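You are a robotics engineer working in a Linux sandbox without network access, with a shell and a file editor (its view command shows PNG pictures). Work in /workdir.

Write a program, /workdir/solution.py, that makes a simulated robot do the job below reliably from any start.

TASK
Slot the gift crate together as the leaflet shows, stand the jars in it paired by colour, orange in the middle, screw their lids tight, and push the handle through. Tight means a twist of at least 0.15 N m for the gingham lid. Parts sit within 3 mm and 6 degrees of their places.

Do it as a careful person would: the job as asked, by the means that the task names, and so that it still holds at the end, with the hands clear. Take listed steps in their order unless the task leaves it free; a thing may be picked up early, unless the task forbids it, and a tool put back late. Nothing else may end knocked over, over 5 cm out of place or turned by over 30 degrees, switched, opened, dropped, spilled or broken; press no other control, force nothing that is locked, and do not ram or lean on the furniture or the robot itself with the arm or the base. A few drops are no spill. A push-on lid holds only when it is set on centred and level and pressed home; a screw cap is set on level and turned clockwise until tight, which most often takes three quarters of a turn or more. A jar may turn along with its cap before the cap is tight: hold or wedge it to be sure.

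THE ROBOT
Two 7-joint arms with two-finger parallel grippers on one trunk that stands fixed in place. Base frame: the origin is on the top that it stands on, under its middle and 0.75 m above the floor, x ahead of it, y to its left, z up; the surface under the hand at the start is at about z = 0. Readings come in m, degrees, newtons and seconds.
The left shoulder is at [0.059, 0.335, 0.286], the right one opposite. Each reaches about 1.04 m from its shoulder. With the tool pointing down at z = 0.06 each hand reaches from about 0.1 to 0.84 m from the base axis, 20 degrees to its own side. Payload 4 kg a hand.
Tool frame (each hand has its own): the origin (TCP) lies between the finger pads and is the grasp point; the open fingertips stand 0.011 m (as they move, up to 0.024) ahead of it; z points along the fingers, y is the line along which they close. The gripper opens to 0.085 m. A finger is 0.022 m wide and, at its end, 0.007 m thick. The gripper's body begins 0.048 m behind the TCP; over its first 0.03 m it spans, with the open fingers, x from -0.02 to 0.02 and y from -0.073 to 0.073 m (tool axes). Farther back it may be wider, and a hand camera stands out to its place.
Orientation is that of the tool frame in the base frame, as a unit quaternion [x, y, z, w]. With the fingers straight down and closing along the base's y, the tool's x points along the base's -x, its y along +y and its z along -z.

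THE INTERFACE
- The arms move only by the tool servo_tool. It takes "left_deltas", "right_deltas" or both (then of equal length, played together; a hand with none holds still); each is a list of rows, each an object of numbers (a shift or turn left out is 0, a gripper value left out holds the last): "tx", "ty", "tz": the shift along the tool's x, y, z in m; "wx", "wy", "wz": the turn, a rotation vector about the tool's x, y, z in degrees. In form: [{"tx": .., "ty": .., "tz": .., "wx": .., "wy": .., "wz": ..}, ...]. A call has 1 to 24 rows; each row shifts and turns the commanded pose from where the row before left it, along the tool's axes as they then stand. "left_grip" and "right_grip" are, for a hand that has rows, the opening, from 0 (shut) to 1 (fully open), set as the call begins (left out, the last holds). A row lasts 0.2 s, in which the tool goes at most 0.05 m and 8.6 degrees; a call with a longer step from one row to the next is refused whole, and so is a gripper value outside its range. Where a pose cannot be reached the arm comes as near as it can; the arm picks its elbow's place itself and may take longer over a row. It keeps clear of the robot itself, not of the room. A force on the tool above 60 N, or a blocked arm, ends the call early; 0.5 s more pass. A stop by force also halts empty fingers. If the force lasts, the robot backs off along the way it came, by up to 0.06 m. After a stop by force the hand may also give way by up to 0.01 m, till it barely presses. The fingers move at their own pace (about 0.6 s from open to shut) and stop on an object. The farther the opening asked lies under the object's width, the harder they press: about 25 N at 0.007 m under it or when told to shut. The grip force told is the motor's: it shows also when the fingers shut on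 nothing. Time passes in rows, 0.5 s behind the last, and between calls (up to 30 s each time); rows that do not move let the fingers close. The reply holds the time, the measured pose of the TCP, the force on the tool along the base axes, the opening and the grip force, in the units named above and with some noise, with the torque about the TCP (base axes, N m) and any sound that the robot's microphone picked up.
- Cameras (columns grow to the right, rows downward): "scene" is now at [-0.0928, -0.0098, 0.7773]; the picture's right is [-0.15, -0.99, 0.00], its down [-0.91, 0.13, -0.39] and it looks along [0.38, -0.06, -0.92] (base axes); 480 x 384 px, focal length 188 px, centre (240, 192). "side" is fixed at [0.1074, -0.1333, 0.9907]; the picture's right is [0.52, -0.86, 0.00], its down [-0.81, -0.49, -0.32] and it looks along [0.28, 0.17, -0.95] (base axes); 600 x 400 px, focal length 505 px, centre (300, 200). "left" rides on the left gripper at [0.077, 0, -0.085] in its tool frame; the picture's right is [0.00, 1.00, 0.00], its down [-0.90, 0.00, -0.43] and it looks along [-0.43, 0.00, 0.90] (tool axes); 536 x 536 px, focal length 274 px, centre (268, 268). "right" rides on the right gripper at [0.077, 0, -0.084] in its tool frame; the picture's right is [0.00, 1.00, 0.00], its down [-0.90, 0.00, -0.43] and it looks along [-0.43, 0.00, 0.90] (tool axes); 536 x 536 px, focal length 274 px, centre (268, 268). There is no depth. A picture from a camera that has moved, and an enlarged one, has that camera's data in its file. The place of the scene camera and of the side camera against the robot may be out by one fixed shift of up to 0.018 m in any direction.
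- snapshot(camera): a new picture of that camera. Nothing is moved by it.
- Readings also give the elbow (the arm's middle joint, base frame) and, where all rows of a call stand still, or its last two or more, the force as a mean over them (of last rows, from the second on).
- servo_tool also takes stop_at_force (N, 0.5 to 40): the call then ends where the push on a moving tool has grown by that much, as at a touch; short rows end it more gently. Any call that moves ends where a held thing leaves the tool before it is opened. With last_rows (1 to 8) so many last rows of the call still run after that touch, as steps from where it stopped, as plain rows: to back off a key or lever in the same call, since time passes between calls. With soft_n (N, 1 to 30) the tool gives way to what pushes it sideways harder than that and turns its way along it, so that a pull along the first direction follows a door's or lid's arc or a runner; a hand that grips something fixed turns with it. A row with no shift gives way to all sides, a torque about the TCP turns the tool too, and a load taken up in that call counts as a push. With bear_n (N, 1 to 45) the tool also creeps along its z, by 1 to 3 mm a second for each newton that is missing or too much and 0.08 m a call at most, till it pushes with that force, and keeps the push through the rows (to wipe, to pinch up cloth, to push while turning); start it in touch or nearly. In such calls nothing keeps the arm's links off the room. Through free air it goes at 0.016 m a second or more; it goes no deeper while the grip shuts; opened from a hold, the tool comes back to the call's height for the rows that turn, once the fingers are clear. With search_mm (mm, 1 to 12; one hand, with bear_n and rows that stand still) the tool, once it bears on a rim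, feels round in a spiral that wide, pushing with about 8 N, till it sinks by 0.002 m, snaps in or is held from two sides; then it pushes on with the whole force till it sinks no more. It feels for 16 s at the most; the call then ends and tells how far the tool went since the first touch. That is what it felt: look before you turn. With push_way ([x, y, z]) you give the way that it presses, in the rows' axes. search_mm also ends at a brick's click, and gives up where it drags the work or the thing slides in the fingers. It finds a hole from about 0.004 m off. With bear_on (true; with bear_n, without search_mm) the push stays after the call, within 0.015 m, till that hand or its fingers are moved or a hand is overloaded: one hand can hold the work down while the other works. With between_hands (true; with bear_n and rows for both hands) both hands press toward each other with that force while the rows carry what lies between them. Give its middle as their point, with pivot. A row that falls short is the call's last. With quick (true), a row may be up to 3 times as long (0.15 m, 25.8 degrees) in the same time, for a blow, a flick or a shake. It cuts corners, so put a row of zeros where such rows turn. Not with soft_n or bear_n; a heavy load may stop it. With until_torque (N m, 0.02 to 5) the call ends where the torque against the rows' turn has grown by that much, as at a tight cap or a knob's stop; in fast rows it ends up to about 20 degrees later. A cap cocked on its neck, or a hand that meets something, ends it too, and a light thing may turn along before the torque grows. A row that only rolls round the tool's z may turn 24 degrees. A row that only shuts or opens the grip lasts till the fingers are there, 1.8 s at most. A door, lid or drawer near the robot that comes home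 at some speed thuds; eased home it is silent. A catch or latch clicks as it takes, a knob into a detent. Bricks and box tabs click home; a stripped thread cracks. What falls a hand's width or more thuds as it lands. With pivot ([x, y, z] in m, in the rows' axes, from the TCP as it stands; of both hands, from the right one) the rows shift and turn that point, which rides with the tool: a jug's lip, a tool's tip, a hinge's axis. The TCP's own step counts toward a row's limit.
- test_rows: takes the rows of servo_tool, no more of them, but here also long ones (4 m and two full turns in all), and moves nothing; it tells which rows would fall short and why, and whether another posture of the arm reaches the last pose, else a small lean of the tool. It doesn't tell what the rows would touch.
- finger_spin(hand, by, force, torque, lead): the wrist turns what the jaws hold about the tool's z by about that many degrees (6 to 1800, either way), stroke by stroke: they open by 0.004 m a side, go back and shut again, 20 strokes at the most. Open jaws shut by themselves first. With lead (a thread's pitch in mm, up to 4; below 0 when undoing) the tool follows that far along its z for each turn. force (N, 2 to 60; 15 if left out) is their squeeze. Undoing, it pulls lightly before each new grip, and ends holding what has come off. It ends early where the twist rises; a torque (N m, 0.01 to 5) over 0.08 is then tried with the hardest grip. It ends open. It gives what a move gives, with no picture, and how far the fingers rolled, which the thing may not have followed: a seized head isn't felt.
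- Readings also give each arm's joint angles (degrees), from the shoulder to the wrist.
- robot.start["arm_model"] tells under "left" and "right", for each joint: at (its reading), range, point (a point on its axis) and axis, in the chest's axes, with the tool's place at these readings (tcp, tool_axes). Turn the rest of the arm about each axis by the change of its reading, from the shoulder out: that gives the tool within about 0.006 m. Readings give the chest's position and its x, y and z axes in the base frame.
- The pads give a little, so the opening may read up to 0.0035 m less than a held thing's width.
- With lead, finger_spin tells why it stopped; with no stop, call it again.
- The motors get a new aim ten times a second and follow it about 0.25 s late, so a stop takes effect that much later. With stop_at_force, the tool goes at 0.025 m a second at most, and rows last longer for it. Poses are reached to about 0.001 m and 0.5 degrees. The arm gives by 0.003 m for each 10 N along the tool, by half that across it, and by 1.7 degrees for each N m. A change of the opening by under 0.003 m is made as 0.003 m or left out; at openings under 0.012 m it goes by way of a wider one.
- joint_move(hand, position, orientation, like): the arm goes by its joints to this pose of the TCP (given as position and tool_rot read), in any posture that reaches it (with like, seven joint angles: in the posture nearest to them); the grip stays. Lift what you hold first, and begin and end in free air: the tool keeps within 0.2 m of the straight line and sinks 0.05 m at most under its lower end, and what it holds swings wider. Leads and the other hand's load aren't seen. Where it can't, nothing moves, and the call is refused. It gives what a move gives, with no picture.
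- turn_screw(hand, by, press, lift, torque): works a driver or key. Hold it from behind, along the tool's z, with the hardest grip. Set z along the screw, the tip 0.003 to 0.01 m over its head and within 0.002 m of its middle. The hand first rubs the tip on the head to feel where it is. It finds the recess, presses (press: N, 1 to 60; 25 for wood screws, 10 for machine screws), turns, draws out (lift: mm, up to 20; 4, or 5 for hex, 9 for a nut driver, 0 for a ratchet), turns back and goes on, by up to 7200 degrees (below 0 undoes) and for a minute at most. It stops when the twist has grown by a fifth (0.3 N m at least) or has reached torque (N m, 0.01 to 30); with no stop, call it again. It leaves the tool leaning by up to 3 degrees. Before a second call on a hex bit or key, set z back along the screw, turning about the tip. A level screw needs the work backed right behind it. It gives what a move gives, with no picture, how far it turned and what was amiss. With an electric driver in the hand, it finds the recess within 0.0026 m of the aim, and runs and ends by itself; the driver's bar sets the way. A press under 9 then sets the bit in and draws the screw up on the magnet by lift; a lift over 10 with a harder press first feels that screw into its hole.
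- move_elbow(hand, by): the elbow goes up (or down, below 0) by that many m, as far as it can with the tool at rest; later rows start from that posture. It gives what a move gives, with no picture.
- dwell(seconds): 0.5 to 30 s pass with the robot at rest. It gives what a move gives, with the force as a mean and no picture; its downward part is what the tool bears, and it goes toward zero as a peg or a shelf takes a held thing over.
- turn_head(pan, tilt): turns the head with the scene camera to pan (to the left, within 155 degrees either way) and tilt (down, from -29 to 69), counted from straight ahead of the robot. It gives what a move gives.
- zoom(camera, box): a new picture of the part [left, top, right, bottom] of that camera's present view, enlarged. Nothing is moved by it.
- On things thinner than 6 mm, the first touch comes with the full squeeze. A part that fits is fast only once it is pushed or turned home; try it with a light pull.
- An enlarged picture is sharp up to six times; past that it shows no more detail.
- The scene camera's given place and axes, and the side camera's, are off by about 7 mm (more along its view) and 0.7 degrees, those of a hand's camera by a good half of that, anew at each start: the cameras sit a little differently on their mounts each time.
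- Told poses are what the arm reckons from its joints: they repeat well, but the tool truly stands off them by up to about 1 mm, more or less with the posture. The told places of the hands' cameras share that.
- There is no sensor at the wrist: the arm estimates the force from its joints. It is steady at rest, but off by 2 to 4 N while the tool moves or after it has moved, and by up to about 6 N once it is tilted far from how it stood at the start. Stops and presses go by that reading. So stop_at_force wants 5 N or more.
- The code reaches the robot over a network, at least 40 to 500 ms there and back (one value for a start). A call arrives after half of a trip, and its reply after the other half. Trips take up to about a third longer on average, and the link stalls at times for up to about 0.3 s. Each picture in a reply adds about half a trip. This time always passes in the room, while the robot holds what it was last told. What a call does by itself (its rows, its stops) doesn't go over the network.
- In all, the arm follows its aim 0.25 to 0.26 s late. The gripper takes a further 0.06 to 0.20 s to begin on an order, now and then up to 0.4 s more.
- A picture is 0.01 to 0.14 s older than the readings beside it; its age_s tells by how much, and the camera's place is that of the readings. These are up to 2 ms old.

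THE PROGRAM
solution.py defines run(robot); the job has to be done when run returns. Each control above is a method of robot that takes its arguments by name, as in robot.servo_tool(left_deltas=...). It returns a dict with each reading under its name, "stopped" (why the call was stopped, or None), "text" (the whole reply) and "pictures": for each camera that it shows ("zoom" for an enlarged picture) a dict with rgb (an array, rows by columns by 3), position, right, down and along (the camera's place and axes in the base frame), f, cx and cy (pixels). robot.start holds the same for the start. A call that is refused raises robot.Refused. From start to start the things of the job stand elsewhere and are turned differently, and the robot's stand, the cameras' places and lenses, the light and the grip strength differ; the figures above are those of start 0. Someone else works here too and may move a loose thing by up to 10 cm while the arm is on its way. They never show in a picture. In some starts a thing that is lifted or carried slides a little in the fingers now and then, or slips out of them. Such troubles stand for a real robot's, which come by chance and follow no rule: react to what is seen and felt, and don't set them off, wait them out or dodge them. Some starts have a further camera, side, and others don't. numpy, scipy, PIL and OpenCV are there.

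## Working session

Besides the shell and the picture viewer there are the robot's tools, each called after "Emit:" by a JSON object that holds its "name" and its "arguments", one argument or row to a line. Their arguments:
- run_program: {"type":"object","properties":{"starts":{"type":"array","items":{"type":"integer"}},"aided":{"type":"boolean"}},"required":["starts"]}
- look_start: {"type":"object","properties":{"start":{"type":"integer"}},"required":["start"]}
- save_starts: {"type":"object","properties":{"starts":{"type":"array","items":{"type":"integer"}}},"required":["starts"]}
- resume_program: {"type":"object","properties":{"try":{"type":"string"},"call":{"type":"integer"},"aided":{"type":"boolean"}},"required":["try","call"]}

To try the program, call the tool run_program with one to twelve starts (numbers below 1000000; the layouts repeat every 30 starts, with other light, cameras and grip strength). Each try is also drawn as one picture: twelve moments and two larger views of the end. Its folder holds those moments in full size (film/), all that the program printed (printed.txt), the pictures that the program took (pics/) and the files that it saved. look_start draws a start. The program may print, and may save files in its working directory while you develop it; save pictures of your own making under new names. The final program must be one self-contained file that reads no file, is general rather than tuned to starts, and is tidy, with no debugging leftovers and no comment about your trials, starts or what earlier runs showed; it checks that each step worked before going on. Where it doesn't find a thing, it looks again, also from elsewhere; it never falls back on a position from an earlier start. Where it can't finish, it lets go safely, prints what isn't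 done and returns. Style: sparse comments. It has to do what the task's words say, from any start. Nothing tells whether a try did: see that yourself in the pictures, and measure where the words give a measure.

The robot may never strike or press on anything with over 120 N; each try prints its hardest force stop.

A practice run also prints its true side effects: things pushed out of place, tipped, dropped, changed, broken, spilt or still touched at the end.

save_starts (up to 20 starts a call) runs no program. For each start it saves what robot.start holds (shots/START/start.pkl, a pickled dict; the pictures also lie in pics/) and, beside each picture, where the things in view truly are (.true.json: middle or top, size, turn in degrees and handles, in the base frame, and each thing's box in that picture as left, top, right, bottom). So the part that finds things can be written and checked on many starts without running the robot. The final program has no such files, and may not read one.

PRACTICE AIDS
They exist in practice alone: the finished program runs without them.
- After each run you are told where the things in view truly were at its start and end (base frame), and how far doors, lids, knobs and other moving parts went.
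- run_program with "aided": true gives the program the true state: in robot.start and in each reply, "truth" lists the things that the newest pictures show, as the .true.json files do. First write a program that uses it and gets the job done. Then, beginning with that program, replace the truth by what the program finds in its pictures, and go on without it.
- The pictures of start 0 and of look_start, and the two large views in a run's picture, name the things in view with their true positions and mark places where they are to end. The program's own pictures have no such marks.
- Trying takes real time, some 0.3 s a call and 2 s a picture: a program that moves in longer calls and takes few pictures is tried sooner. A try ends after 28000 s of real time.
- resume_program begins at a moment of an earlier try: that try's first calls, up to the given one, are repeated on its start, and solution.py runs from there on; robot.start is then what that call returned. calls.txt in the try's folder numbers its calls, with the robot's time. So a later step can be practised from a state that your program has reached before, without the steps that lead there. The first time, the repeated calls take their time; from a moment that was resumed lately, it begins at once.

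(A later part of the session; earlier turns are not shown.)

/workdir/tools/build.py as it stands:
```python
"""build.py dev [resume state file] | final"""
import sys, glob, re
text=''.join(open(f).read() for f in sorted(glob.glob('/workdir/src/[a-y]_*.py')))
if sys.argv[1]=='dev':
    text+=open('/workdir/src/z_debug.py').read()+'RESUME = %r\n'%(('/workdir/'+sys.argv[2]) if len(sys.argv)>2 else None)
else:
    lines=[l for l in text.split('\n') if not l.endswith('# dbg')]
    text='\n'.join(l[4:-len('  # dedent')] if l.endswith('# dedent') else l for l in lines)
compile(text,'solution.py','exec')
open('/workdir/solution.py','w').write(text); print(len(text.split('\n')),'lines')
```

```bash
cd /workdir; sed -n 1,400p src/f_job.py
```

```text
# ---------------------------------------------------------------- the job

class Step:
    """A part's seat in the crate's frame and the way there: offsets x, y, z in mm and a yaw. The first is for looking."""

    def __init__(self, name, model, place, yaw=0, via=(), jam=None):
        self.name, self.model, self.via, self.jam = name, model, np.array(via, float), jam
        self.seat = pose(np.multiply(place, MM), rot('z', yaw))
        self.thing, self.turned, self.stalls, self.done = None, 0.0, 0, False


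def leaflet_steps():
    cells = [(x, y, jam) for y, jam in ((56, 'cherry'), (0, 'apricot'), (-56, 'grape')) for x in (28, -28)]
    return [*(Step('end', END, (0, y, 73), 0, [(0, 0, 28, 0)]) for y in (-84, 84)),
            *(Step('side', SIDE, (x, 0, 40), 90, [(0, 0, 50, 0)]) for x in (-56, 56)),
            Step('long divider', LONG, (0, 0, 36), 90, [(0, 0, 52, 35), (0, 0, 42, 22), (0, 0, 6, 20), (0, 0, 6, 0)]),
            *(Step('short divider', SHORT, (0, y, 36), 0, [(0, 0, 50, 0)]) for y in (-28, 28)),
            *(Step(jam + ' jar', JAR, (x, y, 47), 0, [(0, -y / 5, 64, 0), (0, 0, 58, 0)], jam) for x, y, jam in cells),
            *(Step(jam + ' lid', LID, (x, y, 73.5), 0, [(0, -y / 5, 35, 0), (0, 0, 14, 0)]) for x, y, jam in cells),
            Step('handle', HANDLE, (0, 0, 121))]


class Strokes:
    """A hand that turns a lid on its jar, stroke by stroke between two yaws, and follows the lid by its checks."""

    def __init__(self, room, arm, step, low, high):
        self.room, self.arm, self.step, self.lid, self.low, self.high = room, arm, step, step.thing, low, high

    def above(self, yaw, rise):
        return np.r_[self.lid.place + UP * (tip_reach(LID_WIDTH) + 0.5 * MM + rise), yaw, 0, 0]

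    def rise(self, angle):
        """How the lid moves along the thread when it turns anticlockwise by an angle."""
        turned = self.step.turned
        return UP * LEAD / 360 * (min(turned, THREAD) - min(turned - angle, THREAD)) * (not self.step.stalls)

    def follow(self, expected):
        """See how far the lid has turned."""
        view, near = self.arm.look(free=False), self.room.nearby(LID, self.lid.T, [self.lid])
        angle = weave(view, self.lid.T @ pose(R=rot('z', expected)), near)
        if angle is None or not -3.5 * MM < self.arm.opening - LID_WIDTH < 2 * MM:
            raise Trouble('the lid is not between the fingers')
        went = expected + angle
        self.lid.seat = shifted(self.lid.seat, self.rise(went), rot('z', went))
        self.lid.T, self.step.turned = self.room.frame @ self.lid.seat, self.step.turned - went
        return went

    def take_hold(self, yaw):
        self.arm.move(self.above(yaw, 0.045), self.above(yaw, 0.02), step=0.02, opening=LID_WIDTH + 0.009)
        if self.arm.feel(self.above(yaw, 0)) and self.arm.tool[2, 3] > self.above(yaw, 1 * MM)[2]:
            raise Trouble('the fingers do not get round the lid')
        self.arm.shut()

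    def leave(self):
        self.arm.let_go(LID_RELEASE)
        self.arm.move(*[self.arm.backed(0.045)] * 3, step=0.02)

    def stroke(self, by):
        """Turn anticlockwise by so many degrees at most. Returns how far the fingers and the lid went."""
        arm = self.arm
        first, last = (self.low, self.high) if by > 0 else (self.high, self.low)
        if abs(last - arm.stance[3]) < min(abs(by), 8):
            arm.let_go(LID_RELEASE)
            arm.move(*[np.r_[arm.stance[:3], first, 0, 0]] * 2)
            arm.shut()
        by = np.sign(by) * min(abs(by), abs(last - arm.stance[3]))
        arm.move(*[arm.stance + np.r_[self.rise(by), by, 0, 0]] * 3, turn=5)
        went = self.follow(by / 2)
        trace('stroke', by, went, self.step.turned, arm.opening, 'twist', arm.twist); compare('stroke', self.lid)  # dbg
        return by, went

    def turn(self, by):
        for _ in range(12):
            by -= self.stroke(by)[1]
            if abs(by) < 2:
                return

    def screw(self):
        """Turn clockwise, near the end in short turns, till the lid stays behind the fingers under a firm twist."""
        step, lag, firmest = self.step, 0.0, 0.0
        for _ in range(45):
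            moved, went = self.stroke(-9 if lag else -max(THREAD + 16 - step.turned, 9))
            lag, firmest = (lag + went - moved, max(firmest, self.arm.twist)) if went - moved > 2.5 else (0.0, self.arm.twist)
            if lag > 5 and firmest > TIGHT + 0.12 or lag > 24:
                break
        else:
            raise Trouble('the lid does not get tight')
        if step.turned < THREAD - 30:
            self.turn(step.turned + 30)
            self.arm.move(self.arm.backed(5 * MM), step=0.005)
            self.arm.feel(self.arm.backed(-7 * MM), force=5.5)
            step.turned, self.lid.seat[2, 3] = 0.0, step.seat[2, 3]
            raise Trouble('the lid was cocked on its neck')
        if firmest < TIGHT + 0.05:
            raise Trouble('the fingers slip before the lid is tight')
        step.stalls += 1


class Threading:
    """A hand that holds the handle by one end and feeds it through both holes, while the other hand sights its tip."""

    def __init__(self, job, arm, seat):
        self.job, self.room, self.arm, self.handle, self.seat = job, job.room, arm, arm.held, seat
        self.tip = np.array([0, 0, -np.sign(arm.grasp.G[2, 3]) * HANDLE.height / 2])
        self.way = unit(seat[:3, :3] @ self.tip)
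        self.near, self.far = sorted((step.thing for step in job.steps if step.model is END), key=lambda end: end.seat[:3, 3] @ self.way)

    def stance(self, short, rise=0.0):
        return self.arm.stance_for(self.room.frame @ shifted(self.seat, UP * rise - self.way * short) @ inverse(self.arm.in_hand))

    def depth(self, end):
        """How far the tip is past the face by which it enters an end."""
        return (apply(self.handle.T, self.tip) - end.place) @ self.room.frame[:3, :3] @ self.way + END.thickness / 2

    def ahead(self, distance):
        return self.arm.stance + np.r_[unit(self.handle.T[:3, :3] @ self.tip) * distance, 0, 0, 0]

    def hole_in(self, view, end):
        T, score = best_fit(END, end.T, [view], (3, 3, 3, 2, 0.5, 0.5), self.room.others(end), end.T[:3, :3], 0.7)
        trace('end', score, (apply(T, END.hole) - apply(end.T, END.hole)) * 1000)  # dbg
        if score < 0.45:
            raise Trouble('the crate\'s end is not to be seen')
        return apply(T, END.hole)

    def watch(self, end, turn=0):
        """Bring the free hand over an end, on the side of it that is nearer or, with a turn, on the other."""
        free = self.arm.other
        yaws = sorted(heading(self.room.frame[:3, 0]) + np.array([0, 180]), key=lambda yaw: abs(wrap(yaw - free.stance[3] - turn)))
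        return self.job.view_of(free, apply(end.T, END.hole), yaws, 0.19, -5, -8)

    def sight(self, end):
        """Note how the handle lies against this end's hole, as seen from both sides."""
        views = []
        for turn in (0, 180):
            view = self.watch(end, turn)
            view.move(pose(apply(end.T, END.hole) - self.hole_in(view, end)))
            views.append(view)
        before = self.handle.T
        T, score = best_fit(HANDLE, before, views, (2, 2, 3, 1.6, 1.6, 0), self.room.others(self.handle), before[:3, :3], 0.7)
        trace('tip', score, (apply(T, self.tip) - apply(before, self.tip)) * 1000); compare('handle', Thing(HANDLE, T))  # dbg
        if score < 0.4:
            raise Trouble('the handle is not to be seen')
        self.handle.T, self.arm.in_hand = T, inverse(self.arm.tool) @ T

    def aim_at(self, end):
        """Set the tip before the hole; for the far one by swinging the handle about the near one."""
        for _ in range(4):
            self.sight(end)
            tip, pivot, hole = apply(self.handle.T, self.tip), apply(self.near.T, END.hole), apply(end.T, END.hole)
            if end is self.near:
                goal, miss = self.stance(0.18), np.cross(hole - tip, self.room.frame[:3, 1])
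            else:
                turn = np.cross(unit(tip - pivot), unit(hole - pivot))
                goal = self.arm.stance_for(pose(pivot, spin(turn)) @ pose(-pivot) @ frame_of(self.ahead(-3.5 * MM - self.depth(end))))
                miss = turn * 0.16
            self.arm.move(goal, goal, goal, step=0.005)
            trace('miss', miss * 1000, self.depth(end))  # dbg
            if np.linalg.norm(miss) < 1 * MM:
                return

    def enter(self, end):
        """Push the tip through an end. If it catches, the force rises or the end gives way."""
        for _ in range(4):
            self.aim_at(end)
            before = self.hole_in(self.arm.other.look(), end)
            caught = self.arm.feel(self.ahead(8 * MM - self.depth(end)), force=6)
            view = self.arm.other.look()
            self.job.find_crate(view)
            pushed = np.linalg.norm(self.hole_in(view, end) - before)
            trace('entered', caught, pushed, self.depth(end)); compare('entered', self.handle)  # dbg
            if not caught and pushed < 3 * MM:
                return
            self.arm.move(self.ahead(-8 * MM - self.depth(end)), step=0.005)
        raise Trouble('the handle catches')

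    def pass_holes(self):
        self.job.find_crate(self.watch(self.near))
        self.enter(self.near)
        self.watch(self.far)
        if self.arm.feel(self.ahead(-8 * MM - self.depth(self.far)), force=10):
            raise Trouble('the handle sticks')
        self.enter(self.far)
        self.job.park(self.arm.other)

    def draw_out(self):
        free = self.arm.other
        free.attempt(free.backed(0.06))
        if self.arm.holds():
            self.arm.attempt(self.ahead(-max(self.depth(self.near) + 0.02, 0)), step=0.01)
        self.job.park(free)


class Job:
    def __init__(self, robot):
        self.arms = left, right = Arm(robot, 'left'), Arm(robot, 'right')
        left.other, right.other = right, left
        self.steps, self.room, self.failures, self.last_seen = leaflet_steps(), None, [], None

    def work(self):
        if not restore(self):  # dbg
            self.get_bearings()  # dedent
        for step in self.steps:
            if step.done: continue  # dbg
            checkpoint(self, step)  # dbg
            self.carry_out(step)
        checkpoint(self, None)  # dbg
        self.inspect()

    # Moving about

    def clearance(self, arm, stance, opening=None, but=()):
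        tool = frame_of(stance)
        moving = [(hand(arm.opening if opening is None else opening), tool)]
        moving += [(arm.held.model, tool @ arm.in_hand)] if arm.held and arm.held not in but else []
        around = self.room.others(arm.held, *but) + [(thing.model, thing.T) for thing in self.room.fixtures]
        around.append((hand(arm.other.opening), arm.other.tool))
        return min(gap(*one, *other, 0.02) for one in moving for other in around)

    def travel(self, arm, goal, opening=None):
        """Go to a stance, by way of the parking place if the arm has to be unwound."""
        why = None if arm.wound_up() else arm.attempt(*self.route(arm, goal, opening), opening=opening)
        if arm.wound_up():
            arm.attempt(*self.route(arm, arm.park, opening), opening=opening)
            arm.unwind()
            why = arm.attempt(*self.route(arm, goal, opening))
        if why == 'out of reach':
            arm.raise_elbow()
            why = arm.attempt(*self.route(arm, goal, opening))
        arm.check(why)

    def route(self, arm, goal, opening):
        """The way to a stance, as high up as it takes to pass everything."""
        start, widest = arm.stance, max(arm.opening, opening or 0)

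        def through(stances):
            stances = arm.line(stances, 0.04, 8.4)[1:-1]
            return arm.line([*(arm.eased(stance) if min(np.abs(stance - end)[:3].max() for end in (start, goal)) > 0.02 else stance
                               for stance in stances), goal], 0.04, 8.4)[1:]

        path = through(arm.arc(start, goal))
        if self.room:
            need = max(0.9 * min(self.clearance(arm, stance, widest) for stance in (start, goal)), 6 * MM)
            for height in np.arange(max(start[2], goal[2]), 0.42, 0.025):
                if all(self.clearance(arm, stance, widest) > need for stance in path):
                    break
                up, over = (np.r_[stance[:2], height, stance[3:]] for stance in (start, goal))
                path = through([up, up, *arm.arc(up, over), over, goal])
        return [*path, goal]

    def park(self, arm):
        if not arm.parked():
            self.travel(arm, arm.park)

    def hover(self, arm, goal, opening):
        """The nearest free stance from which the hand can go straight to the goal."""
        stances = [arm.backed(distance, goal) for distance in np.arange(0.06, 0.2, 0.015)]
        return next((stance for stance in stances if self.clearance(arm, stance, opening) > 0.012), stances[-1])

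    def vantage(self, arm, target, yaws, distance=0.2, pitch=0, high=15):
        for lean, extra in ((0, 0), (0, 0.04), (20, 0), (0, 0.08), (-15, 0.04), (20, 0.08), (0, 0.14), (35, 0.08)):
            for yaw in yaws:
                stance = arm.aim(target, distance + extra, yaw, pitch + lean, high)
                if arm.reaches(stance) and not arm.cramped(stance) and (not self.room or self.clearance(arm, stance) > 0.018):
                    return stance
        return None

    def view_of(self, arm, target, yaws, distance=0.2, pitch=0, high=15):
        stance = self.vantage(arm, target, yaws, distance, pitch, high)
        if stance is None:
            raise Trouble('no place to look from')
        self.travel(arm, stance)
        return arm.look()

    # Looking round

    def get_bearings(self):
        for arm in self.arms:
            self.travel(arm, arm.park, 0.085)
        views, base = [], self.spot_base()
        for arm in self.arms:
            self.park(arm.other)
            own = []
            for turn in (0, 35):
                for yaw, pitch, beside in ((10, 0, -0.09), (10, 0, 0.09), (90, 0, 0), (170, 15, 0.09), (170, -15, -0.09), (250, 0, 0)):
                    yaw = arm.side * (yaw - turn)
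                    own.append(self.view_of(arm, base[:3, 3] + rot('z', yaw)[:, 1] * beside * arm.side, [yaw], 0.28, pitch))
                found, score = calibrate(own, base)
                trace('calibrated', arm.name, score, found[:3, 3], arm.mount.error[:3, 3])  # dbg
                if score > 0.7:
                    break
                base = self.spot_base(arm)
            else:
                raise Trouble(f'the {arm.name} camera could not be calibrated')
            base = found
            views += own + self.scan(arm, base[:3, 3], 0)
        self.room = Room(views, base)
        self.take_stock(views)

    def spot_base(self, arm=None):
        arm = arm or self.arms[0]
        for x, y, yaw in ((0.32, 0, 90), (0.32, 0, 180), (0.42, 0.1, 10), (0.3, -0.1, 140)):
            view = self.view_of(arm, np.array([x, y, MAT]), [arm.side * yaw], 0.34)
            base, score = find_base(view, (x, y), (0.25, 0.25))
            if score > 0.65:
                return base
        raise Trouble('the crate\'s base is not to be seen')

    def scan(self, arm, middle, turn):
        """Pictures of this arm's half of the table."""
        sights = ((0.19, 0.08, 200, 0), (0.16, 0.25, 180, 10), (-0.04, 0.27, 180, -5), (0.08, 0.27, 90, 10), (0.02, 0.3, 20, -10))
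        views = []
        for x, y, yaw, pitch in sights:
            stance = arm.eased(arm.aim(np.array([middle[0] + x, middle[1] + y * arm.side, MAT]), 0.34, (yaw + turn) * arm.side, pitch))
            if arm.reaches(stance):
                self.travel(arm, stance, 0.085)
                views.append(arm.look())
        return views

    def take_stock(self, views):
        for model in (END, SIDE, HANDLE, LONG, SHORT, JAR, LID):
            missing = sum(step.model is model for step in self.steps) - sum(thing.model is model for thing in self.room.things)
            if missing:
                self.room.things += self.room.search(model, views, missing)
        trace('stock', [(t.model.name, t.jam, t.place.round(3), round(t.score, 2)) for t in self.room.things if t.seat is None])  # dbg

    def look_about(self, place, turn):
        """Pictures of a place from several sides."""
        arm = self.arms[int(place[1] < 0)]
        self.park(arm.other)
        target = np.r_[place[:2], MAT]
        stances = [self.vantage(arm, target, [arm.side * (yaw + turn)], 0.28) for yaw in (30, 120, 210)]
        views = []
        for stance in (stance for stance in stances if stance is not None):
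            self.travel(arm, stance, 0.085)
            views.append(arm.look())
        return views

    def find(self, step):
        """The loose things that suit a step; looks for them if none is known."""
        for turn in (None, 0, 45, -45):
            loose = [thing for thing in self.room.things if thing.model is step.model and thing.jam == step.jam and thing.seat is None]
            if loose:
                return loose
            if turn is None:
                views = [] if self.last_seen is None else self.look_about(self.last_seen, 0)
            else:
                views = self.look_about(self.room.frame[:3, 3], turn)
                for arm in self.arms:
                    self.park(arm.other)
                    views += self.scan(arm, self.room.frame[:3, 3], turn)
            if views:
                self.take_stock(views)
        raise Trouble(f'no {step.name} is to be found')

    def find_crate(self, view):
        if not self.room.track_crate([view]):
            raise Trouble('the crate is not where it was')

    # Taking

    def goals(self, step):
        if step.model is HANDLE:
            return [self.room.frame @ step.seat @ pose([0, -way * 0.011, 0], rot('z', -90 * way) @ rot('y', -90)) @ pose(R=turn)
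                    for way in (1, -1) for turn in (np.eye(3), rot('x', 180))]
        return [self.room.frame @ step.seat @ pose(R=turn) for turn in step.model.turns]

    def plan(self, step, thing, views=(), before=None):
        for _ in range(6):
            arm, grasp = Planner(self.room, thing, self.goals(step), views, self.failures, before).choose(self.arms)
            self.park(arm.other)
            goal = arm.stance_for(thing.T @ grasp.G)
            hover = self.hover(arm, goal, grasp.entry)
            if arm.can_follow([*self.route(arm, hover, grasp.entry), goal]):
                return arm, grasp, hover
            self.failures.append((arm, frame_of(goal)))
        raise Trouble(f'the {step.name} is out of reach')

    def fetch(self, step):
        """Take a part for this step, looking at it closely first."""
        thing = min(self.find(step), key=lambda thing: thing.score < 0.62)
        self.last_seen = thing.place.copy()
        arm, grasp, hover = self.plan(step, thing)
        views = []
        for _ in range(7):
            if not views or views[-1].mount is not arm.mount:
                views = [self.view_of(arm, thing.place, hover[3] + np.array([70, -70, 110, -110, 35, -35, 0]))]
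            elif len(views) > 1 and close_to(frame_of(hover), frame_of(arm.stance), 0.02, 16):
                break
            else:
                self.travel(arm, hover, grasp.entry)
                views.append(arm.look())
            before = thing.T
            if not self.room.track(thing, views[-3:]):
                raise Trouble(f'the {step.name} is not where it was')
            compare('seen', thing)  # dbg
            if not close_to(before, thing.T, 0.012, 180):
                views = views[-1:]
            self.check_neighbours(thing, views)
```

```bash
cd /workdir; sed -n 400,770p src/f_job.py
```

```text
            self.check_neighbours(thing, views)
            arm, grasp, hover = self.plan(step, thing, views, (arm, frame_of(hover)))
        else:
            raise Trouble(f'the {step.name} was not seen well enough')
        self.travel(arm, hover, grasp.entry)
        self.grip(arm, thing, grasp)
        arm.move(arm.backed(0.03), step=0.01)
        arm.move(self.hover(arm, arm.backed(-0.03), grasp.width))
        return arm

    def check_neighbours(self, thing, views):
        for other in list(self.room.things):
            if other.seat is None and other is not thing and np.linalg.norm(other.place - thing.place) < 0.16:
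                if views[-1].sees(apply(other.T, other.model.corners), self.room.others(other)).mean() > 0.85 and len(views) == 1:
                    if not self.room.track(other, views):
                        trace('lost neighbour', other.model.name, other.place)  # dbg

    def grip(self, arm, thing, grasp):
        """Come in along the fingers and shut them on the thing."""
        goal, start = arm.stance_for(thing.T @ grasp.G), arm.stance
        blocked = arm.feel(goal) and np.linalg.norm(arm.tool[:3, 3] - goal[:3]) > 1.5 * MM
        if not blocked:
            in_hand = inverse(grasp.G)
            in_hand[[0, 2], 3] = (inverse(arm.tool) @ thing.T)[[0, 2], 3]
            arm.shut()
            trace('grip', thing.model.name, arm.opening, grasp.width)  # dbg
            if -3.5 * MM < arm.opening - grasp.width < 2 * MM:
                arm.held, arm.grasp, arm.in_hand = thing, grasp, in_hand
                return
            arm.let_go(grasp.entry)
        self.failures.append((arm, frame_of(goal)))
        arm.move(start, step=0.015)
        raise Trouble(f'the {thing.model.name} was not gripped')

    def check_grip(self, arm, view):
        """See how the thing sits in the fingers. Returns False if it may have slid and this camera can't tell how."""
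        thing = arm.held
        compare('held before', thing)  # dbg
        free, axes = (3, 0.7, 2, 0.4, 5, 6 if thing.model in (JAR, LID) else 0.4), view.tool[:3, :3]
        if thing.model is LID:
            T, score = fit_checks(thing.T, [view], free, axes=axes, turns=[0])
        else:
            T, score = best_fit(thing.model, thing.T, [view], free, axes=axes, enough=0.6)
        compare('held %.2f' % score, Thing(thing.model, T))  # dbg
        kept = close_to(T, thing.T, 3 * MM, 5 if thing.model is JAR else 3)
        if score > 0.45 and (thing.model is LID or not kept):
            arm.in_hand, thing.T = inverse(view.tool) @ T, T
        return thing.model is LID or kept and score > 0.3

    def sight(self, arm):
        """Have the free hand look at the held thing from the side, and note how it stands to the crate."""
        thing, free, axes = arm.held, arm.other, arm.tool[:3, :3]
        yaws = [yaw for yaw in free.side * np.array([250, 225, 200, 180, 20, 0, 150]) if abs(wrap(yaw - heading(axes[:, 1]), 180)) < 50]
        with suppress(Trouble):
            view = self.view_of(free, thing.place - UP * 0.02, yaws, 0.27, 20, 10)
            frame = self.room.fit_crate([view])
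            if frame is not None:
                view.move(self.room.frame @ inverse(frame))
                T, score = best_fit(thing.model, thing.T, [view], (4, 0.3, 4, 0.2, 6, 6 if thing.model is JAR else 0.3),
                                    self.room.others(thing), axes, 0.7)
                compare('sighted %.2f' % score, Thing(thing.model, T))  # dbg
                if score > 0.5:
                    arm.in_hand, thing.T = inverse(arm.tool) @ T, T
        self.park(free)

    def hand_over(self, giver, planner):
        thing, taker, first = giver.held, giver.other, inverse(giver.in_hand)
        second = planner.partner(giver, giver.grasp, first)[1]
        if second is None:
            raise Trouble(f'the {thing.model.name} can not be brought upright')
        middle, across = unit(first[:3, 2] + second.G[:3, 2]), unit(first[:3, 2] - second.G[:3, 2]) * giver.side
        R = np.array([np.cross(across, middle), -across, -middle])
        T = pose([0.42, 0, 0.24] - R @ (first[:3, 3] + second.G[:3, 3]) / 2, R)
        self.travel(giver, giver.stance_for(T @ first))
        views = []
        for distance in (0.1, 0.06):
            stance = taker.backed(distance, taker.stance_for(thing.T @ second.G))
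            if not views:
                stance = taker.aim(thing.place, 0.19, stance[3] - 25 * taker.side)
                stance = stance if self.clearance(taker, stance) > 0.015 else taker.backed(0.06, stance)
            self.travel(taker, stance, second.entry)
            views.append(taker.look())
            seen = self.room.measure(thing.model, thing.T, views, [thing], 0.72)
            compare('offered %.2f' % seen.score, seen)  # dbg
            if seen.score > 0.5:
                giver.in_hand, thing.T = inverse(giver.tool) @ seen.T, seen.T
        taker.move(taker.backed(0.055, taker.stance_for(thing.T @ second.G)))
        self.grip(taker, thing, second)
        giver.let_go(giver.grasp.release)
        giver.move(giver.backed(0.08), step=0.015)
        self.park(giver)
        return taker

    def put_down(self, arm):
        """Set what the hand holds on a free spot of the table."""
        if arm.held:
            low = arm.stance[2] - apply(arm.held.T, arm.held.model.corners)[:, 2].min() + MAT + 0.03
            spots = [np.r_[x, arm.side * y, low, arm.stance[3:]] for x in np.arange(0.3, 0.52, 0.04) for y in np.arange(0.12, 0.36, 0.04)]
            others = self.room.others(arm.held)
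            self.park(arm.other)
            self.travel(arm, max(spots, key=lambda spot: arm.reaches(spot) * min(
                model.distance(apply(inverse(T), [[*spot[:2], 0.02]]))[0] for model, T in others)))
            arm.feel(arm.stance - np.r_[UP * 0.045, 0, 0, 0])
            arm.let_go(arm.grasp.entry)
            arm.move(self.hover(arm, arm.stance, arm.opening), step=0.02)

    # Putting in

    def carry_out(self, step):
        self.failures = []
        for attempt in range(7):
            try:
                if attempt:
                    self.regroup(attempt)
                if step.thing is None:
                    arm = next((arm for arm in self.arms if arm.held), None) or self.fetch(step)
                    (self.thread_handle if step.model is HANDLE else self.fit_part)(arm, step)
                if step.model is LID:
                    self.tighten(step)
                elif step.model is HANDLE:
                    self.centre_handle(step)
                step.done = True
                return
            except Trouble as trouble:
                print(f'{step.name}: {trouble}')
                trace('TROUBLE', trouble)  # dbg
                self.rise()
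        raise Trouble(f'the {step.name} would not go in')

    def rise(self):
        """After a mishap: draw both hands up, and forget a thing that has left the fingers."""
        for arm in self.arms:
            if arm.held and not arm.holds():
                self.last_seen = arm.held.place.copy()
                self.room.things.remove(arm.held)
                arm.held = None
            if arm.stance[2] < 0.25:
                if not arm.held:
                    arm.attempt(arm.stance, arm.stance, opening=max(arm.asked, arm.opening + 6 * MM * (arm.asked == 0)))
                arm.attempt(arm.backed(0.05), step=0.015)
                arm.attempt(np.r_[arm.stance[:2], max(arm.stance[2], 0.25), arm.stance[3:]], step=0.025)

    def regroup(self, attempt):
        """Have a free hand find the crate again from high up."""
        arm = min(self.arms, key=lambda arm: (arm.held is not None, arm.parked()))
        self.park(arm.other)
        self.find_crate(self.view_of(arm, self.room.frame[:3, 3], arm.side * (np.array([40, 90, 0]) + 30 * attempt), 0.36, high=5))
        if arm.other.held:
            self.park(arm)

    def fit_part(self, arm, step):
        """Put the held thing in its seat, let go and check it."""
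        thing = arm.held
        planner = Planner(self.room, thing, self.goals(step))
        if planner.placing(arm, arm.grasp, True, inverse(arm.in_hand))[1] is None:
            arm = self.hand_over(arm, planner)
        goal = planner.placing(arm, arm.grasp, True, inverse(arm.in_hand))[1]
        if goal is None:
            raise Trouble(f'no room for the hand at the {step.name}\'s seat')
        seat = inverse(self.room.frame) @ goal
        self.lower(arm, step, seat)
        arm.let_go(arm.grasp.release)
        arm.move(self.hover(arm, arm.stance, arm.opening), step=0.02)
        if not self.sits_in(arm, thing, seat):
            raise Trouble(f'the {step.name} is not in its place')
        self.adopt(step, thing)

    def adopt(self, step, thing):
        """Note that a thing is now part of the crate."""
        step.thing = thing
        if step.model is LID:
            step.turned = -wrap(heading(self.jar_under(step).seat[:3, 0]), 90)
        self.room.seat(thing, thing.T if step.model in (JAR, LID) else self.room.frame @ step.seat, step.seat[2, 3])

    def lower(self, arm, step, seat):
        """Bring the held thing over its seat, look, and set it in; where it catches, look again and try beside."""
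        def stance(offset):
            return arm.stance_for(self.room.frame @ shifted(seat, offset[:3] * MM, rot('z', offset[3])) @ inverse(arm.in_hand))

        def look(rise, doubt=False):
            self.travel(arm, stance(step.via[0] + [0, 0, rise, 0]))
            view = arm.look()
            doubt |= not self.check_grip(arm, view)
            self.find_crate(view)
            if doubt:
                self.sight(arm)
            return view

        for attempt, (x, y) in enumerate(((0, 0), (0, 0), (1.5, 0), (-1.5, 0), (0, 1.5), (0, -1.5))):
            if step.model is LID:
                view = look(55)
                look(0)
                self.room.locate_jar(self.jar_under(step), [view], 3, 0)
                compare('jar', self.jar_under(step))  # dbg
                step.seat[:2, 3] = seat[:2, 3] = self.jar_under(step).seat[:2, 3]
            else:
                look(30, attempt > 0)
                look(0)
            path = [stance(offset + [x, y, 0, 0]) for offset in step.via]
            arm.move(path[0], path[0], step=0.01)
            arm.feel(*path[1:], stance(np.array([x, y, -2.5, 0])), force=5.5 if step.model is LID else 8)
            short = arm.held.place[2] - (self.room.frame @ seat)[2, 3]
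            trace('lowered', x, y, short); compare('lowered', arm.held)  # dbg
            if short < (2.5 if step.model is LID else 4) * MM:
                return
            arm.move(*[s for s in path[::-1] if s[2] > arm.stance[2]] or [path[0]], step=0.01)
        raise Trouble(f'the {arm.held.model.name} catches')

    def sits_in(self, arm, thing, seat):
        """Measure a part that was let go: a plate from two sides, and any part from more if that leaves doubt."""
        arm.move(arm.stance)
        views = [arm.look()]
        for turn in (70, 110, None):
            self.find_crate(views[-1])
            if len(views) > 1 or not isinstance(thing.model, Plate):
                seen = self.room.measure_seated(thing, views)
                compare('placed %.2f' % seen.score, seen)  # dbg
                if seen.score > 0.5 and close_to(seen.T, self.room.frame @ seat, *{JAR: (4 * MM, 12), LID: (5 * MM, 12)}.get(thing.model, (3 * MM, 6))):
                    thing.T = seen.T
                    return True
            if turn:
                views.append(self.view_of(arm, thing.place, arm.stance[3] + np.array([turn, -turn, 180 - turn, turn - 180]), pitch=8))
        thing.T = self.room.measure(thing.model, thing.T, views, [thing], 0.72).T
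        return False

    # Lids

    def jar_under(self, step):
        return min((s.thing for s in self.steps if s.model is JAR), key=lambda jar: np.linalg.norm(jar.seat[:2, 3] - step.seat[:2, 3]))

    def stroke_range(self, arm, lid, jar):
        """The widest yaws between which the open hand can sweep round a lid with the lid in view."""
        place, top = lid.place + UP * (tip_reach(LID_WIDTH) - 1 * MM), lid.place + UP * LID.height / 2
        around = self.room.nearby(LID, lid.T, [lid, jar], 0.1)

        def fits(yaw):
            tool = pose(place, facing(yaw))
            eye = apply(tool, arm.camera[:3, 3])
            return arm.reaches(np.r_[place, yaw, 0, 0], 0) and all(
                gap(hand(LID_RELEASE), tool, model, T, 1 * MM) > 0.3 * MM
                and not model.hides(apply(inverse(T), [top]), apply(inverse(T), eye), 2 * MM)[0] for model, T in around)

        yaws = heading(place - arm.shoulder) + arm.side * 160 + np.arange(-150, 151, 3)
        spans = np.flatnonzero(np.diff(np.r_[0, [fits(yaw) for yaw in yaws], 0])).reshape(-1, 2)
        trace('spans', arm.name, [(yaws[a].round(), yaws[b - 1].round()) for a, b in spans])  # dbg
        if not len(spans):
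            return 0.0, 0.0
        first, last = max(spans, key=lambda span: min(span[1] - span[0], 23) - abs(span.mean() - 50) / 100)
        middle, half = (yaws[first] + yaws[last - 1]) / 2, min((yaws[last - 1] - yaws[first]) / 2 - 2, 31)
        return middle - half, middle + half

    def view_lid(self, arm, step):
        """Look at a lid on its jar. Returns by how many degrees the jar stands askew in its cell."""
        lid, jar, view = step.thing, self.jar_under(step), arm.look()
        self.find_crate(view)
        seen = self.room.measure_lid(lid, [view])
        compare('lid on %.2f' % seen.score, seen)  # dbg
        if seen.score > 0.6:
            step.turned -= wrap(heading(seen.T[:3, 0]) - heading(lid.T[:3, 0]))
            self.room.seat(lid, seen.T, lid.seat[2, 3])
        self.room.seat(jar, pose(lid.place, jar.T[:3, :3]), jar.seat[2, 3])
        self.room.locate_jar(jar, [view], 1, 24)
        compare('jar skew %.1f threaded %.1f' % (wrap(heading(jar.seat[:3, 0]), 90), step.turned + wrap(heading(jar.seat[:3, 0]), 90)), jar)  # dbg
        return wrap(heading(jar.seat[:3, 0]), 90)

    def tighten(self, step):
        """Screw a lid tight, which wedges its jar in the cell, and then turn the jar square again."""
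        ranges = {arm: self.stroke_range(arm, step.thing, self.jar_under(step)) for arm in self.arms}
        arm = max(self.arms, key=lambda arm: np.ptp(ranges[arm]) + 12 * (not arm.parked()))
        if np.ptp(ranges[arm]) < 18:
            raise Trouble('no room to turn the lid')
        self.park(arm.other)
        strokes = Strokes(self.room, arm, step, *ranges[arm])
        self.travel(arm, strokes.above(strokes.high, 0.045), LID_WIDTH + 0.009)
        for _ in range(5):
            skew = self.view_lid(arm, step)
            if step.stalls < 1 + (step.turned + skew < THREAD - 5):
                strokes.take_hold(strokes.high)
                strokes.screw()
                skew = np.clip(THREAD - 1 - step.turned, -36, -15)
            elif abs(skew) > 4:
                strokes.take_hold(strokes.high if skew > 0 else strokes.low)
            else:
                return
            strokes.turn(-skew)
            strokes.leave()
        raise Trouble('the jar does not stand square')

    # Handle

    def thread_handle(self, arm, step):
        goal = Planner(self.room, arm.held, self.goals(step)).placing(arm, arm.grasp, True, inverse(arm.in_hand))[1]
        if goal is None:
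            raise Trouble('no room to push the handle in')
        threading = Threading(self, arm, inverse(self.room.frame) @ goal)
        self.travel(arm, threading.stance(0.2, 0.05))
        self.check_grip(arm, arm.look())
        self.travel(arm, threading.stance(0.188))
        try:
            threading.pass_holes()
        except Trouble:
            threading.draw_out()
            raise
        step.thing, arm.held.seat = arm.held, threading.seat
        arm.let_go(arm.grasp.entry)
        arm.move(self.hover(arm, arm.stance, arm.opening), step=0.02)

    def centre_handle(self, step):
        """Slide the handle, by the end that stands out, till it stands out alike at both ends."""
        handle = step.thing
        arm = next((arm for arm in self.arms if not arm.parked()), self.arms[1])
        self.park(arm.other)
        for _ in range(5):
            yaw = heading(self.room.frame[:3, 0])
            view = self.view_of(arm, (self.room.frame @ step.seat)[:3, 3], [yaw, yaw + 180], 0.2, -10, 5)
            self.find_crate(view)
            ends = self.room.nearby(HANDLE, handle.T, [handle])
            T, score = best_fit(HANDLE, handle.T, [view], (1, 1, 4, 0.5, 0.5, 0), ends, handle.T[:3, :3], 0.85)
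            compare('handle in %.2f' % score, Thing(HANDLE, T))  # dbg
            if score < 0.5:
                raise Trouble('the handle is not seen in its holes')
            offset = handle.seat[1, 3] = apply(inverse(self.room.frame), T[:3, 3])[1]
            if abs(offset) < 1.2 * MM:
                return
            side = np.sign(offset) if abs(offset) > 4 * MM else arm.side
            if side != arm.side:
                self.park(arm)
                arm = arm.other
                self.find_crate(self.view_of(arm, handle.place, [yaw, yaw + 180], 0.2, -10, 5))
            start, goal = (arm.stance_for(self.room.frame @ step.seat @ pose([0, side * 0.1025 + y, tip_reach(0.012) - 0.009], facing(90 * side)))
                           for y in (side * max(side * offset, 0), side * max(-side * offset, 0)))
            self.travel(arm, arm.backed(0.05, start), 0.026)
            if not arm.feel(start):
                arm.shut()
                arm.feel(goal, force=10)
                handle.seat[1, 3] = 0
            arm.let_go(0.026)
            arm.move(arm.backed(0.05), step=0.02)
        raise Trouble('the handle does not stay in the middle')

    # The end

    def inspect(self):
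        views = self.look_about(self.room.frame[:3, 3], 0)
        self.room.track_crate(views)
        for step in self.steps:
            seen = self.room.measure(step.model, step.thing.T, views, [step.thing])
            compare('final %.2f' % seen.score, seen)  # dbg

    def withdraw(self):
        """Put down what is held and take both hands away."""
        for arm in self.arms:
            for act in (self.put_down, self.park):
                with suppress(Trouble, arm.robot.Refused):
                    act(arm)


def run(robot):
    job = Job(robot)
    try:
        job.work()
    except (Trouble, robot.Refused) as trouble:
        print('Stopped:', trouble)
    job.withdraw()
    left = [step.name for step in job.steps if not step.done]
    print('Not done: ' + ', '.join(left) if left else 'The crate is packed.')
    finish(job)  # dbg
```

```bash
cd /workdir; cat tools/det10.sh; (timeout 560 bash tools/det10.sh | grep "==\|MISS\|!!") 2>&1 | cut -c1-200 | head -60
```

```text
python3 tools/det.py runs/012_start{30,31,37,42,43} > v/a.txt 2>&1 & python3 tools/det.py runs/012_start{44,45,49,53,57} > v/b.txt 2>&1; wait; grep -v '^tray\|^left' v/a.txt v/b.txt -h | cut -c1-200
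== 30
== 31
== 37
== 42
== 43
== 44
== 45
== 49
== 53
  short divider MISSING 0.90   best false [0.452 0.216 0.024] 0.48 7.6s
== 57
```

```bash
cd /workdir; python3 tools/build.py dev; cp -r src /tmp/src_028
```

```text
2166 lines
```

Emit:
{"name": "run_program", "arguments": {
  "starts": [0,1,7,13,14],
  "aided": true
}}

```text
start 0: the program ran to its end; ended at 338 s after 214 calls; force stops 0; side effects: none; picture: runs/028_start0/film.png
truly, at the start (base frame, m): crate end middle [0.348, 0.22, 0.072], turned -90.0 degrees; crate side middle [0.515, 0.27, 0.028], turned -90.0 degrees; short divider middle [0.21, 0.05, 0.015], turned -120.0 degrees; crate end middle [0.292, 0.22, 0.072], turned -90.0 degrees; crate side middle [0.463, 0.27, 0.028], turned -90.0 degrees; short divider middle [0.568, -0.056, 0.004], turned -87.0 degrees; long divider middle [0.224, 0.283, 0.009], turned -76.0 degrees; little cherry jam jar middle [0.513, -0.17, 0.035], turned -90.0 degrees; little cherry jam jar middle [0.437, -0.25, 0.035], turned -90.0 degrees; little apricot jam jar middle [0.513, -0.25, 0.035], turned -90.0 degrees; little apricot jam jar middle [0.437, -0.33, 0.035], turned -90.0 degrees; little grape jam jar middle [0.513, -0.33, 0.035], turned -90.0 degrees; little grape jam jar middle [0.437, -0.17, 0.035], turned -90.0 degrees; crate handle middle [0.515, 0.0, 0.023], turned 0.0 degrees; gingham lid middle [0.361, -0.17, 0.015], turned -90.0 degrees; gingham lid middle [0.194, -0.117, 0.006], turned -24.0 degrees
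truly, at the end (base frame, m): crate end middle [0.34, -0.084, 0.073], turned -180.0 degrees; crate side middle [0.284, -0.001, 0.04], turned -90.0 degrees; short divider middle [0.21, 0.05, 0.015], turned -120.0 degrees; crate end middle [0.34, 0.084, 0.073], turned -180.0 degrees; crate side middle [0.396, 0.0, 0.04], turned -90.0 degrees; short divider middle [0.568, -0.056, 0.004], turned -87.0 degrees; long divider middle [0.224, 0.283, 0.009], turned -76.0 degrees; little cherry jam jar middle [0.513, -0.17, 0.035], turned -90.0 degrees; little cherry jam jar middle [0.437, -0.25, 0.035], turned -90.0 degrees; little apricot jam jar middle [0.513, -0.25, 0.035], turned -90.0 degrees; little apricot jam jar middle [0.437, -0.33, 0.035], turned -90.0 degrees; little grape jam jar middle [0.513, -0.33, 0.035], turned -90.0 degrees; little grape jam jar middle [0.437, -0.17, 0.035], turned -90.0 degrees; crate handle middle [0.515, 0.0, 0.023], turned 0.0 degrees; gingham lid middle [0.361, -0.17, 0.015], turned -90.0 degrees; gingham lid middle [0.194, -0.117, 0.006], turned -24.0 degrees
long divider: the long divider is out of reach
long divider: the long divider is out of reach
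long divider: the long divider is out of reach
long divider: the long divider is out of reach
long divider: the long divider is out of reach
long divider: the long divider is out of reach
long divider: the long divider is out of reach
Stopped: the long divider would not go in
Not done: long divider, short divider, short divider, cherry jar, cherry jar, apricot jar, apricot jar, grape jar, grape jar, cherry lid, cherry lid, apricot lid, apricot lid, grape lid, grape lid, handle

start 1: the program ran to its end; ended at 1193 s after 672 calls; force stops 0; side effects: none; picture: runs/028_start1/film.png
truly, at the start (base frame, m): crate end middle [0.348, 0.22, 0.072], turned -90.0 degrees; crate side middle [0.515, 0.27, 0.028], turned -90.0 degrees; short divider middle [0.455, 0.07, 0.024], turned -90.0 degrees; crate end middle [0.292, 0.22, 0.072], turned -90.0 degrees; crate side middle [0.463, 0.27, 0.028], turned -90.0 degrees; short divider middle [0.455, -0.07, 0.024], turned -90.0 degrees; long divider middle [0.408, 0.27, 0.024], turned -90.0 degrees; little cherry jam jar middle [0.513, -0.17, 0.035], turned -90.0 degrees; little cherry jam jar middle [0.437, -0.25, 0.035], turned -90.0 degrees; little apricot jam jar middle [0.513, -0.25, 0.035], turned -90.0 degrees; little apricot jam jar middle [0.437, -0.33, 0.035], turned -90.0 degrees; little grape jam jar middle [0.57, -0.338, 0.031], turned -118.0 degrees; little grape jam jar middle [0.437, -0.17, 0.035], turned -90.0 degrees; crate handle middle [0.515, 0.0, 0.023], turned 0.0 degrees; gingham lid middle [0.361, -0.17, 0.015], turned -90.0 degrees; gingham lid middle [0.185, -0.085, 0.006], turned -119.0 degrees
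truly, at the end (base frame, m): crate end middle [0.34, -0.083, 0.073], turned 0.0 degrees; crate side middle [0.283, 0.001, 0.041], turned -90.0 degrees; short divider middle [0.338, -0.027, 0.037], turned 178.0 degrees; crate end middle [0.34, 0.085, 0.073], turned -180.0 degrees; crate side middle [0.396, 0.001, 0.04], turned -90.0 degrees; short divider middle [0.339, 0.03, 0.037], turned 2.0 degrees; long divider middle [0.338, 0.001, 0.036], turned -90.0 degrees; little cherry jam jar middle [0.311, 0.056, 0.047], turned -2.0 degrees; little cherry jam jar middle [0.369, 0.057, 0.047], turned -88.0 degrees; little apricot jam jar middle [0.367, 0.001, 0.047], turned 156.0 degrees; little apricot jam jar middle [0.311, 0.001, 0.047], turned -1.0 degrees; little grape jam jar middle [0.369, -0.057, 0.047], turned -90.0 degrees; little grape jam jar middle [0.31, -0.056, 0.047], turned -91.0 degrees; crate handle middle [0.515, 0.0, 0.023], turned 0.0 degrees; gingham lid middle [0.361, -0.17, 0.015], turned -90.0 degrees; gingham lid middle [0.218, -0.075, 0.006], turned 108.0 degrees
end: the left arm was stopped: stopped in row 3 (left hand): the held thing left the tool; the commanded pose is now the measured one
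cherry lid: the right arm was stopped: stopped in row 4 (right hand): the held thing left the tool; the commanded pose is now the measured one
apricot lid: the fingers slip before the lid is tight
apricot lid: the lid is not between the fingers
apricot lid: the lid is not between the fingers
apricot lid: the lid is not between the fingers
apricot lid: the right arm was stopped: stopped in row 4 (right hand): the held thing left the tool; the commanded pose is now the measured one
apricot lid: the right arm was stopped: stopped in row 3 (right hand): the held thing left the tool; the commanded pose is now the measured one
apricot lid: the right arm was stopped: stopped in row 4 (right hand): the held thing left the tool; the commanded pose is now the measured one
Stopped: the apricot lid would not go in
Not done: apricot lid, apricot lid, grape lid, grape lid, handle

start 7: the program ran to its end; ended at 1417 s after 903 calls; force stops 0; side effects: none; picture: runs/028_start7/film.png
truly, at the start (base frame, m): crate end middle [0.348, 0.22, 0.072], turned -90.0 degrees; crate side middle [0.515, 0.27, 0.028], turned -90.0 degrees; short divider middle [0.455, 0.07, 0.024], turned -90.0 degrees; crate end middle [0.292, 0.22, 0.072], turned -90.0 degrees; crate side middle [0.463, 0.27, 0.028], turned -90.0 degrees; short divider middle [0.455, -0.07, 0.024], turned -90.0 degrees; long divider middle [0.408, 0.27, 0.024], turned -90.0 degrees; little cherry jam jar middle [0.513, -0.162, 0.035], turned -33.0 degrees; little cherry jam jar middle [0.453, -0.226, 0.035], turned 0.0 degrees; little apricot jam jar middle [0.513, -0.25, 0.035], turned -90.0 degrees; little apricot jam jar middle [0.437, -0.33, 0.035], turned -90.0 degrees; little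 grape jam jar middle [0.577, -0.329, 0.03], turned -165.0 degrees; little grape jam jar middle [0.437, -0.17, 0.035], turned -90.0 degrees; crate handle middle [0.515, 0.0, 0.023], turned 0.0 degrees; gingham lid middle [0.361, -0.17, 0.015], turned -90.0 degrees; gingham lid middle [0.242, -0.194, 0.012], turned -113.0 degrees
truly, at the end (base frame, m): crate end middle [0.34, -0.084, 0.073], turned 0.0 degrees; crate side middle [0.284, 0.001, 0.04], turned -90.0 degrees; short divider middle [0.341, -0.027, 0.036], turned 178.0 degrees; crate end middle [0.341, 0.084, 0.073], turned 180.0 degrees; crate side middle [0.396, 0.0, 0.04], turned -90.0 degrees; short divider middle [0.34, 0.029, 0.036], turned -1.0 degrees; long divider middle [0.34, 0.001, 0.036], turned 91.0 degrees; little cherry jam jar middle [0.312, 0.057, 0.047], turned 2.0 degrees; little cherry jam jar middle [0.37, 0.057, 0.047], turned 1.0 degrees; little apricot jam jar middle [0.311, 0.002, 0.047], turned -1.0 degrees; little apricot jam jar middle [0.369, 0.002, 0.047], turned 179.0 degrees; little grape jam jar middle [0.37, -0.056, 0.047], turned -90.0 degrees; little grape jam jar middle [0.311, -0.056, 0.047], turned -90.0 degrees; crate handle middle [0.34, 0.0, 0.12], turned -1.0 degrees; gingham lid middle [0.312, 0.057, 0.071], turned -150.0 degrees; gingham lid middle [0.311, -0.056, 0.071], turned 166.0 degrees
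grape jar: the right arm was stopped: stopped in row 3 (right hand): the held thing left the tool; the commanded pose is now the measured one
cherry lid: the lid was not gripped
The crate is packed.

start 13: the program ran to its end; ended at 559 s after 370 calls; force stops 0; side effects: none; picture: runs/028_start13/film.png
truly, at the start (base frame, m): crate end middle [0.348, 0.22, 0.072], turned -90.0 degrees; crate side middle [0.515, 0.27, 0.028], turned -90.0 degrees; short divider middle [0.489, 0.098, 0.013], turned 74.0 degrees; crate end middle [0.292, 0.22, 0.072], turned -90.0 degrees; crate side middle [0.463, 0.27, 0.028], turned -90.0 degrees; short divider middle [0.566, -0.028, 0.004], turned -89.0 degrees; long divider middle [0.408, 0.27, 0.024], turned -90.0 degrees; little cherry jam jar middle [0.531, -0.182, 0.035], turned 145.0 degrees; little cherry jam jar middle [0.437, -0.25, 0.035], turned -90.0 degrees; little apricot jam jar middle [0.513, -0.25, 0.035], turned -90.0 degrees; little apricot jam jar middle [0.437, -0.33, 0.035], turned -90.0 degrees; little grape jam jar middle [0.616, -0.339, 0.026], turned -100.0 degrees; little grape jam jar middle [0.437, -0.17, 0.035], turned -90.0 degrees; crate handle middle [0.515, 0.0, 0.023], turned 0.0 degrees; gingham lid middle [0.361, -0.17, 0.015], turned -90.0 degrees; gingham lid middle [0.244, -0.169, 0.013], turned 164.0 degrees
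truly, at the end (base frame, m): crate end middle [0.336, 0.021, 0.025], turned 176.0 degrees; crate side middle [0.515, 0.27, 0.028], turned -90.0 degrees; short divider middle [0.489, 0.098, 0.013], turned 74.0 degrees; crate end middle [0.34, -0.084, 0.073], turned 0.0 degrees; crate side middle [0.463, 0.27, 0.028], turned -90.0 degrees; short divider middle [0.566, -0.028, 0.004], turned -89.0 degrees; long divider middle [0.408, 0.27, 0.024], turned -90.0 degrees; little cherry jam jar middle [0.531, -0.182, 0.035], turned 145.0 degrees; little cherry jam jar middle [0.437, -0.25, 0.035], turned -90.0 degrees; little apricot jam jar middle [0.513, -0.25, 0.035], turned -90.0 degrees; little apricot jam jar middle [0.437, -0.33, 0.035], turned -90.0 degrees; little grape jam jar middle [0.616, -0.339, 0.026], turned -100.0 degrees; little grape jam jar middle [0.437, -0.17, 0.035], turned -90.0 degrees; crate handle middle [0.515, 0.0, 0.023], turned 0.0 degrees; gingham lid middle [0.361, -0.17, 0.015], turned -90.0 degrees; gingham lid middle [0.244, -0.169, 0.013], turned 164.0 degrees
end: the end catches
end: the end catches
end: the end catches
end: the end catches
end: the left arm was stopped: stopped in row 3 (left hand): the held thing left the tool; the commanded pose is now the measured one
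end: the end is out of the fingers' reach
end: the end is out of the fingers' reach
Stopped: the end would not go in
Not done: end, side, side, long divider, short divider, short divider, cherry jar, cherry jar, apricot jar, apricot jar, grape jar, grape jar, cherry lid, cherry lid, apricot lid, apricot lid, grape lid, grape lid, handle

start 14: the program ran to its end; ended at 1504 s after 856 calls; force stops 0; side effects: none; picture: runs/028_start14/film.png
truly, at the start (base frame, m): crate end middle [0.248, 0.22, 0.072], turned -90.0 degrees; crate side middle [0.415, 0.27, 0.028], turned -90.0 degrees; short divider middle [0.355, 0.07, 0.024], turned -90.0 degrees; crate end middle [0.192, 0.22, 0.072], turned -90.0 degrees; crate side middle [0.363, 0.27, 0.028], turned -90.0 degrees; short divider middle [0.355, -0.07, 0.024], turned -90.0 degrees; long divider middle [0.308, 0.27, 0.024], turned -90.0 degrees; little cherry jam jar middle [0.413, -0.17, 0.035], turned -90.0 degrees; little cherry jam jar middle [0.337, -0.25, 0.035], turned -90.0 degrees; little apricot jam jar middle [0.413, -0.25, 0.035], turned -90.0 degrees; little apricot jam jar middle [0.337, -0.33, 0.035], turned -90.0 degrees; little grape jam jar middle [0.497, -0.323, 0.026], turned 175.0 degrees; little grape jam jar middle [0.337, -0.17, 0.035], turned -90.0 degrees; crate handle middle [0.415, 0.0, 0.023], turned 0.0 degrees; gingham lid middle [0.261, -0.17, 0.015], turned -90.0 degrees; gingham lid middle [0.177, -0.183, 0.015], turned -58.0 degrees
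truly, at the end (base frame, m): crate end middle [0.24, -0.084, 0.073], turned 0.0 degrees; crate side middle [0.297, 0.001, 0.04], turned -90.0 degrees; short divider middle [0.24, 0.029, 0.036], turned 0.0 degrees; crate end middle [0.241, 0.084, 0.073], turned 180.0 degrees; crate side middle [0.185, 0.001, 0.04], turned -90.0 degrees; short divider middle [0.241, -0.027, 0.036], turned 178.0 degrees; long divider middle [0.241, 0.001, 0.036], turned 92.0 degrees; little cherry jam jar middle [0.27, 0.057, 0.047], turned -88.0 degrees; little cherry jam jar middle [0.212, 0.057, 0.047], turned -1.0 degrees; little apricot jam jar middle [0.268, 0.002, 0.047], turned -178.0 degrees; little apricot jam jar middle [0.214, 0.001, 0.047], turned 178.0 degrees; little grape jam jar middle [0.27, -0.055, 0.047], turned -91.0 degrees; little grape jam jar middle [0.213, -0.054, 0.047], turned -90.0 degrees; crate handle middle [0.24, 0.0, 0.12], turned 0.0 degrees; gingham lid middle [0.268, 0.002, 0.071], turned -163.0 degrees; gingham lid middle [0.27, 0.057, 0.071], turned 152.0 degrees
grape lid: the grape lid is not where it was
The crate is packed.
```

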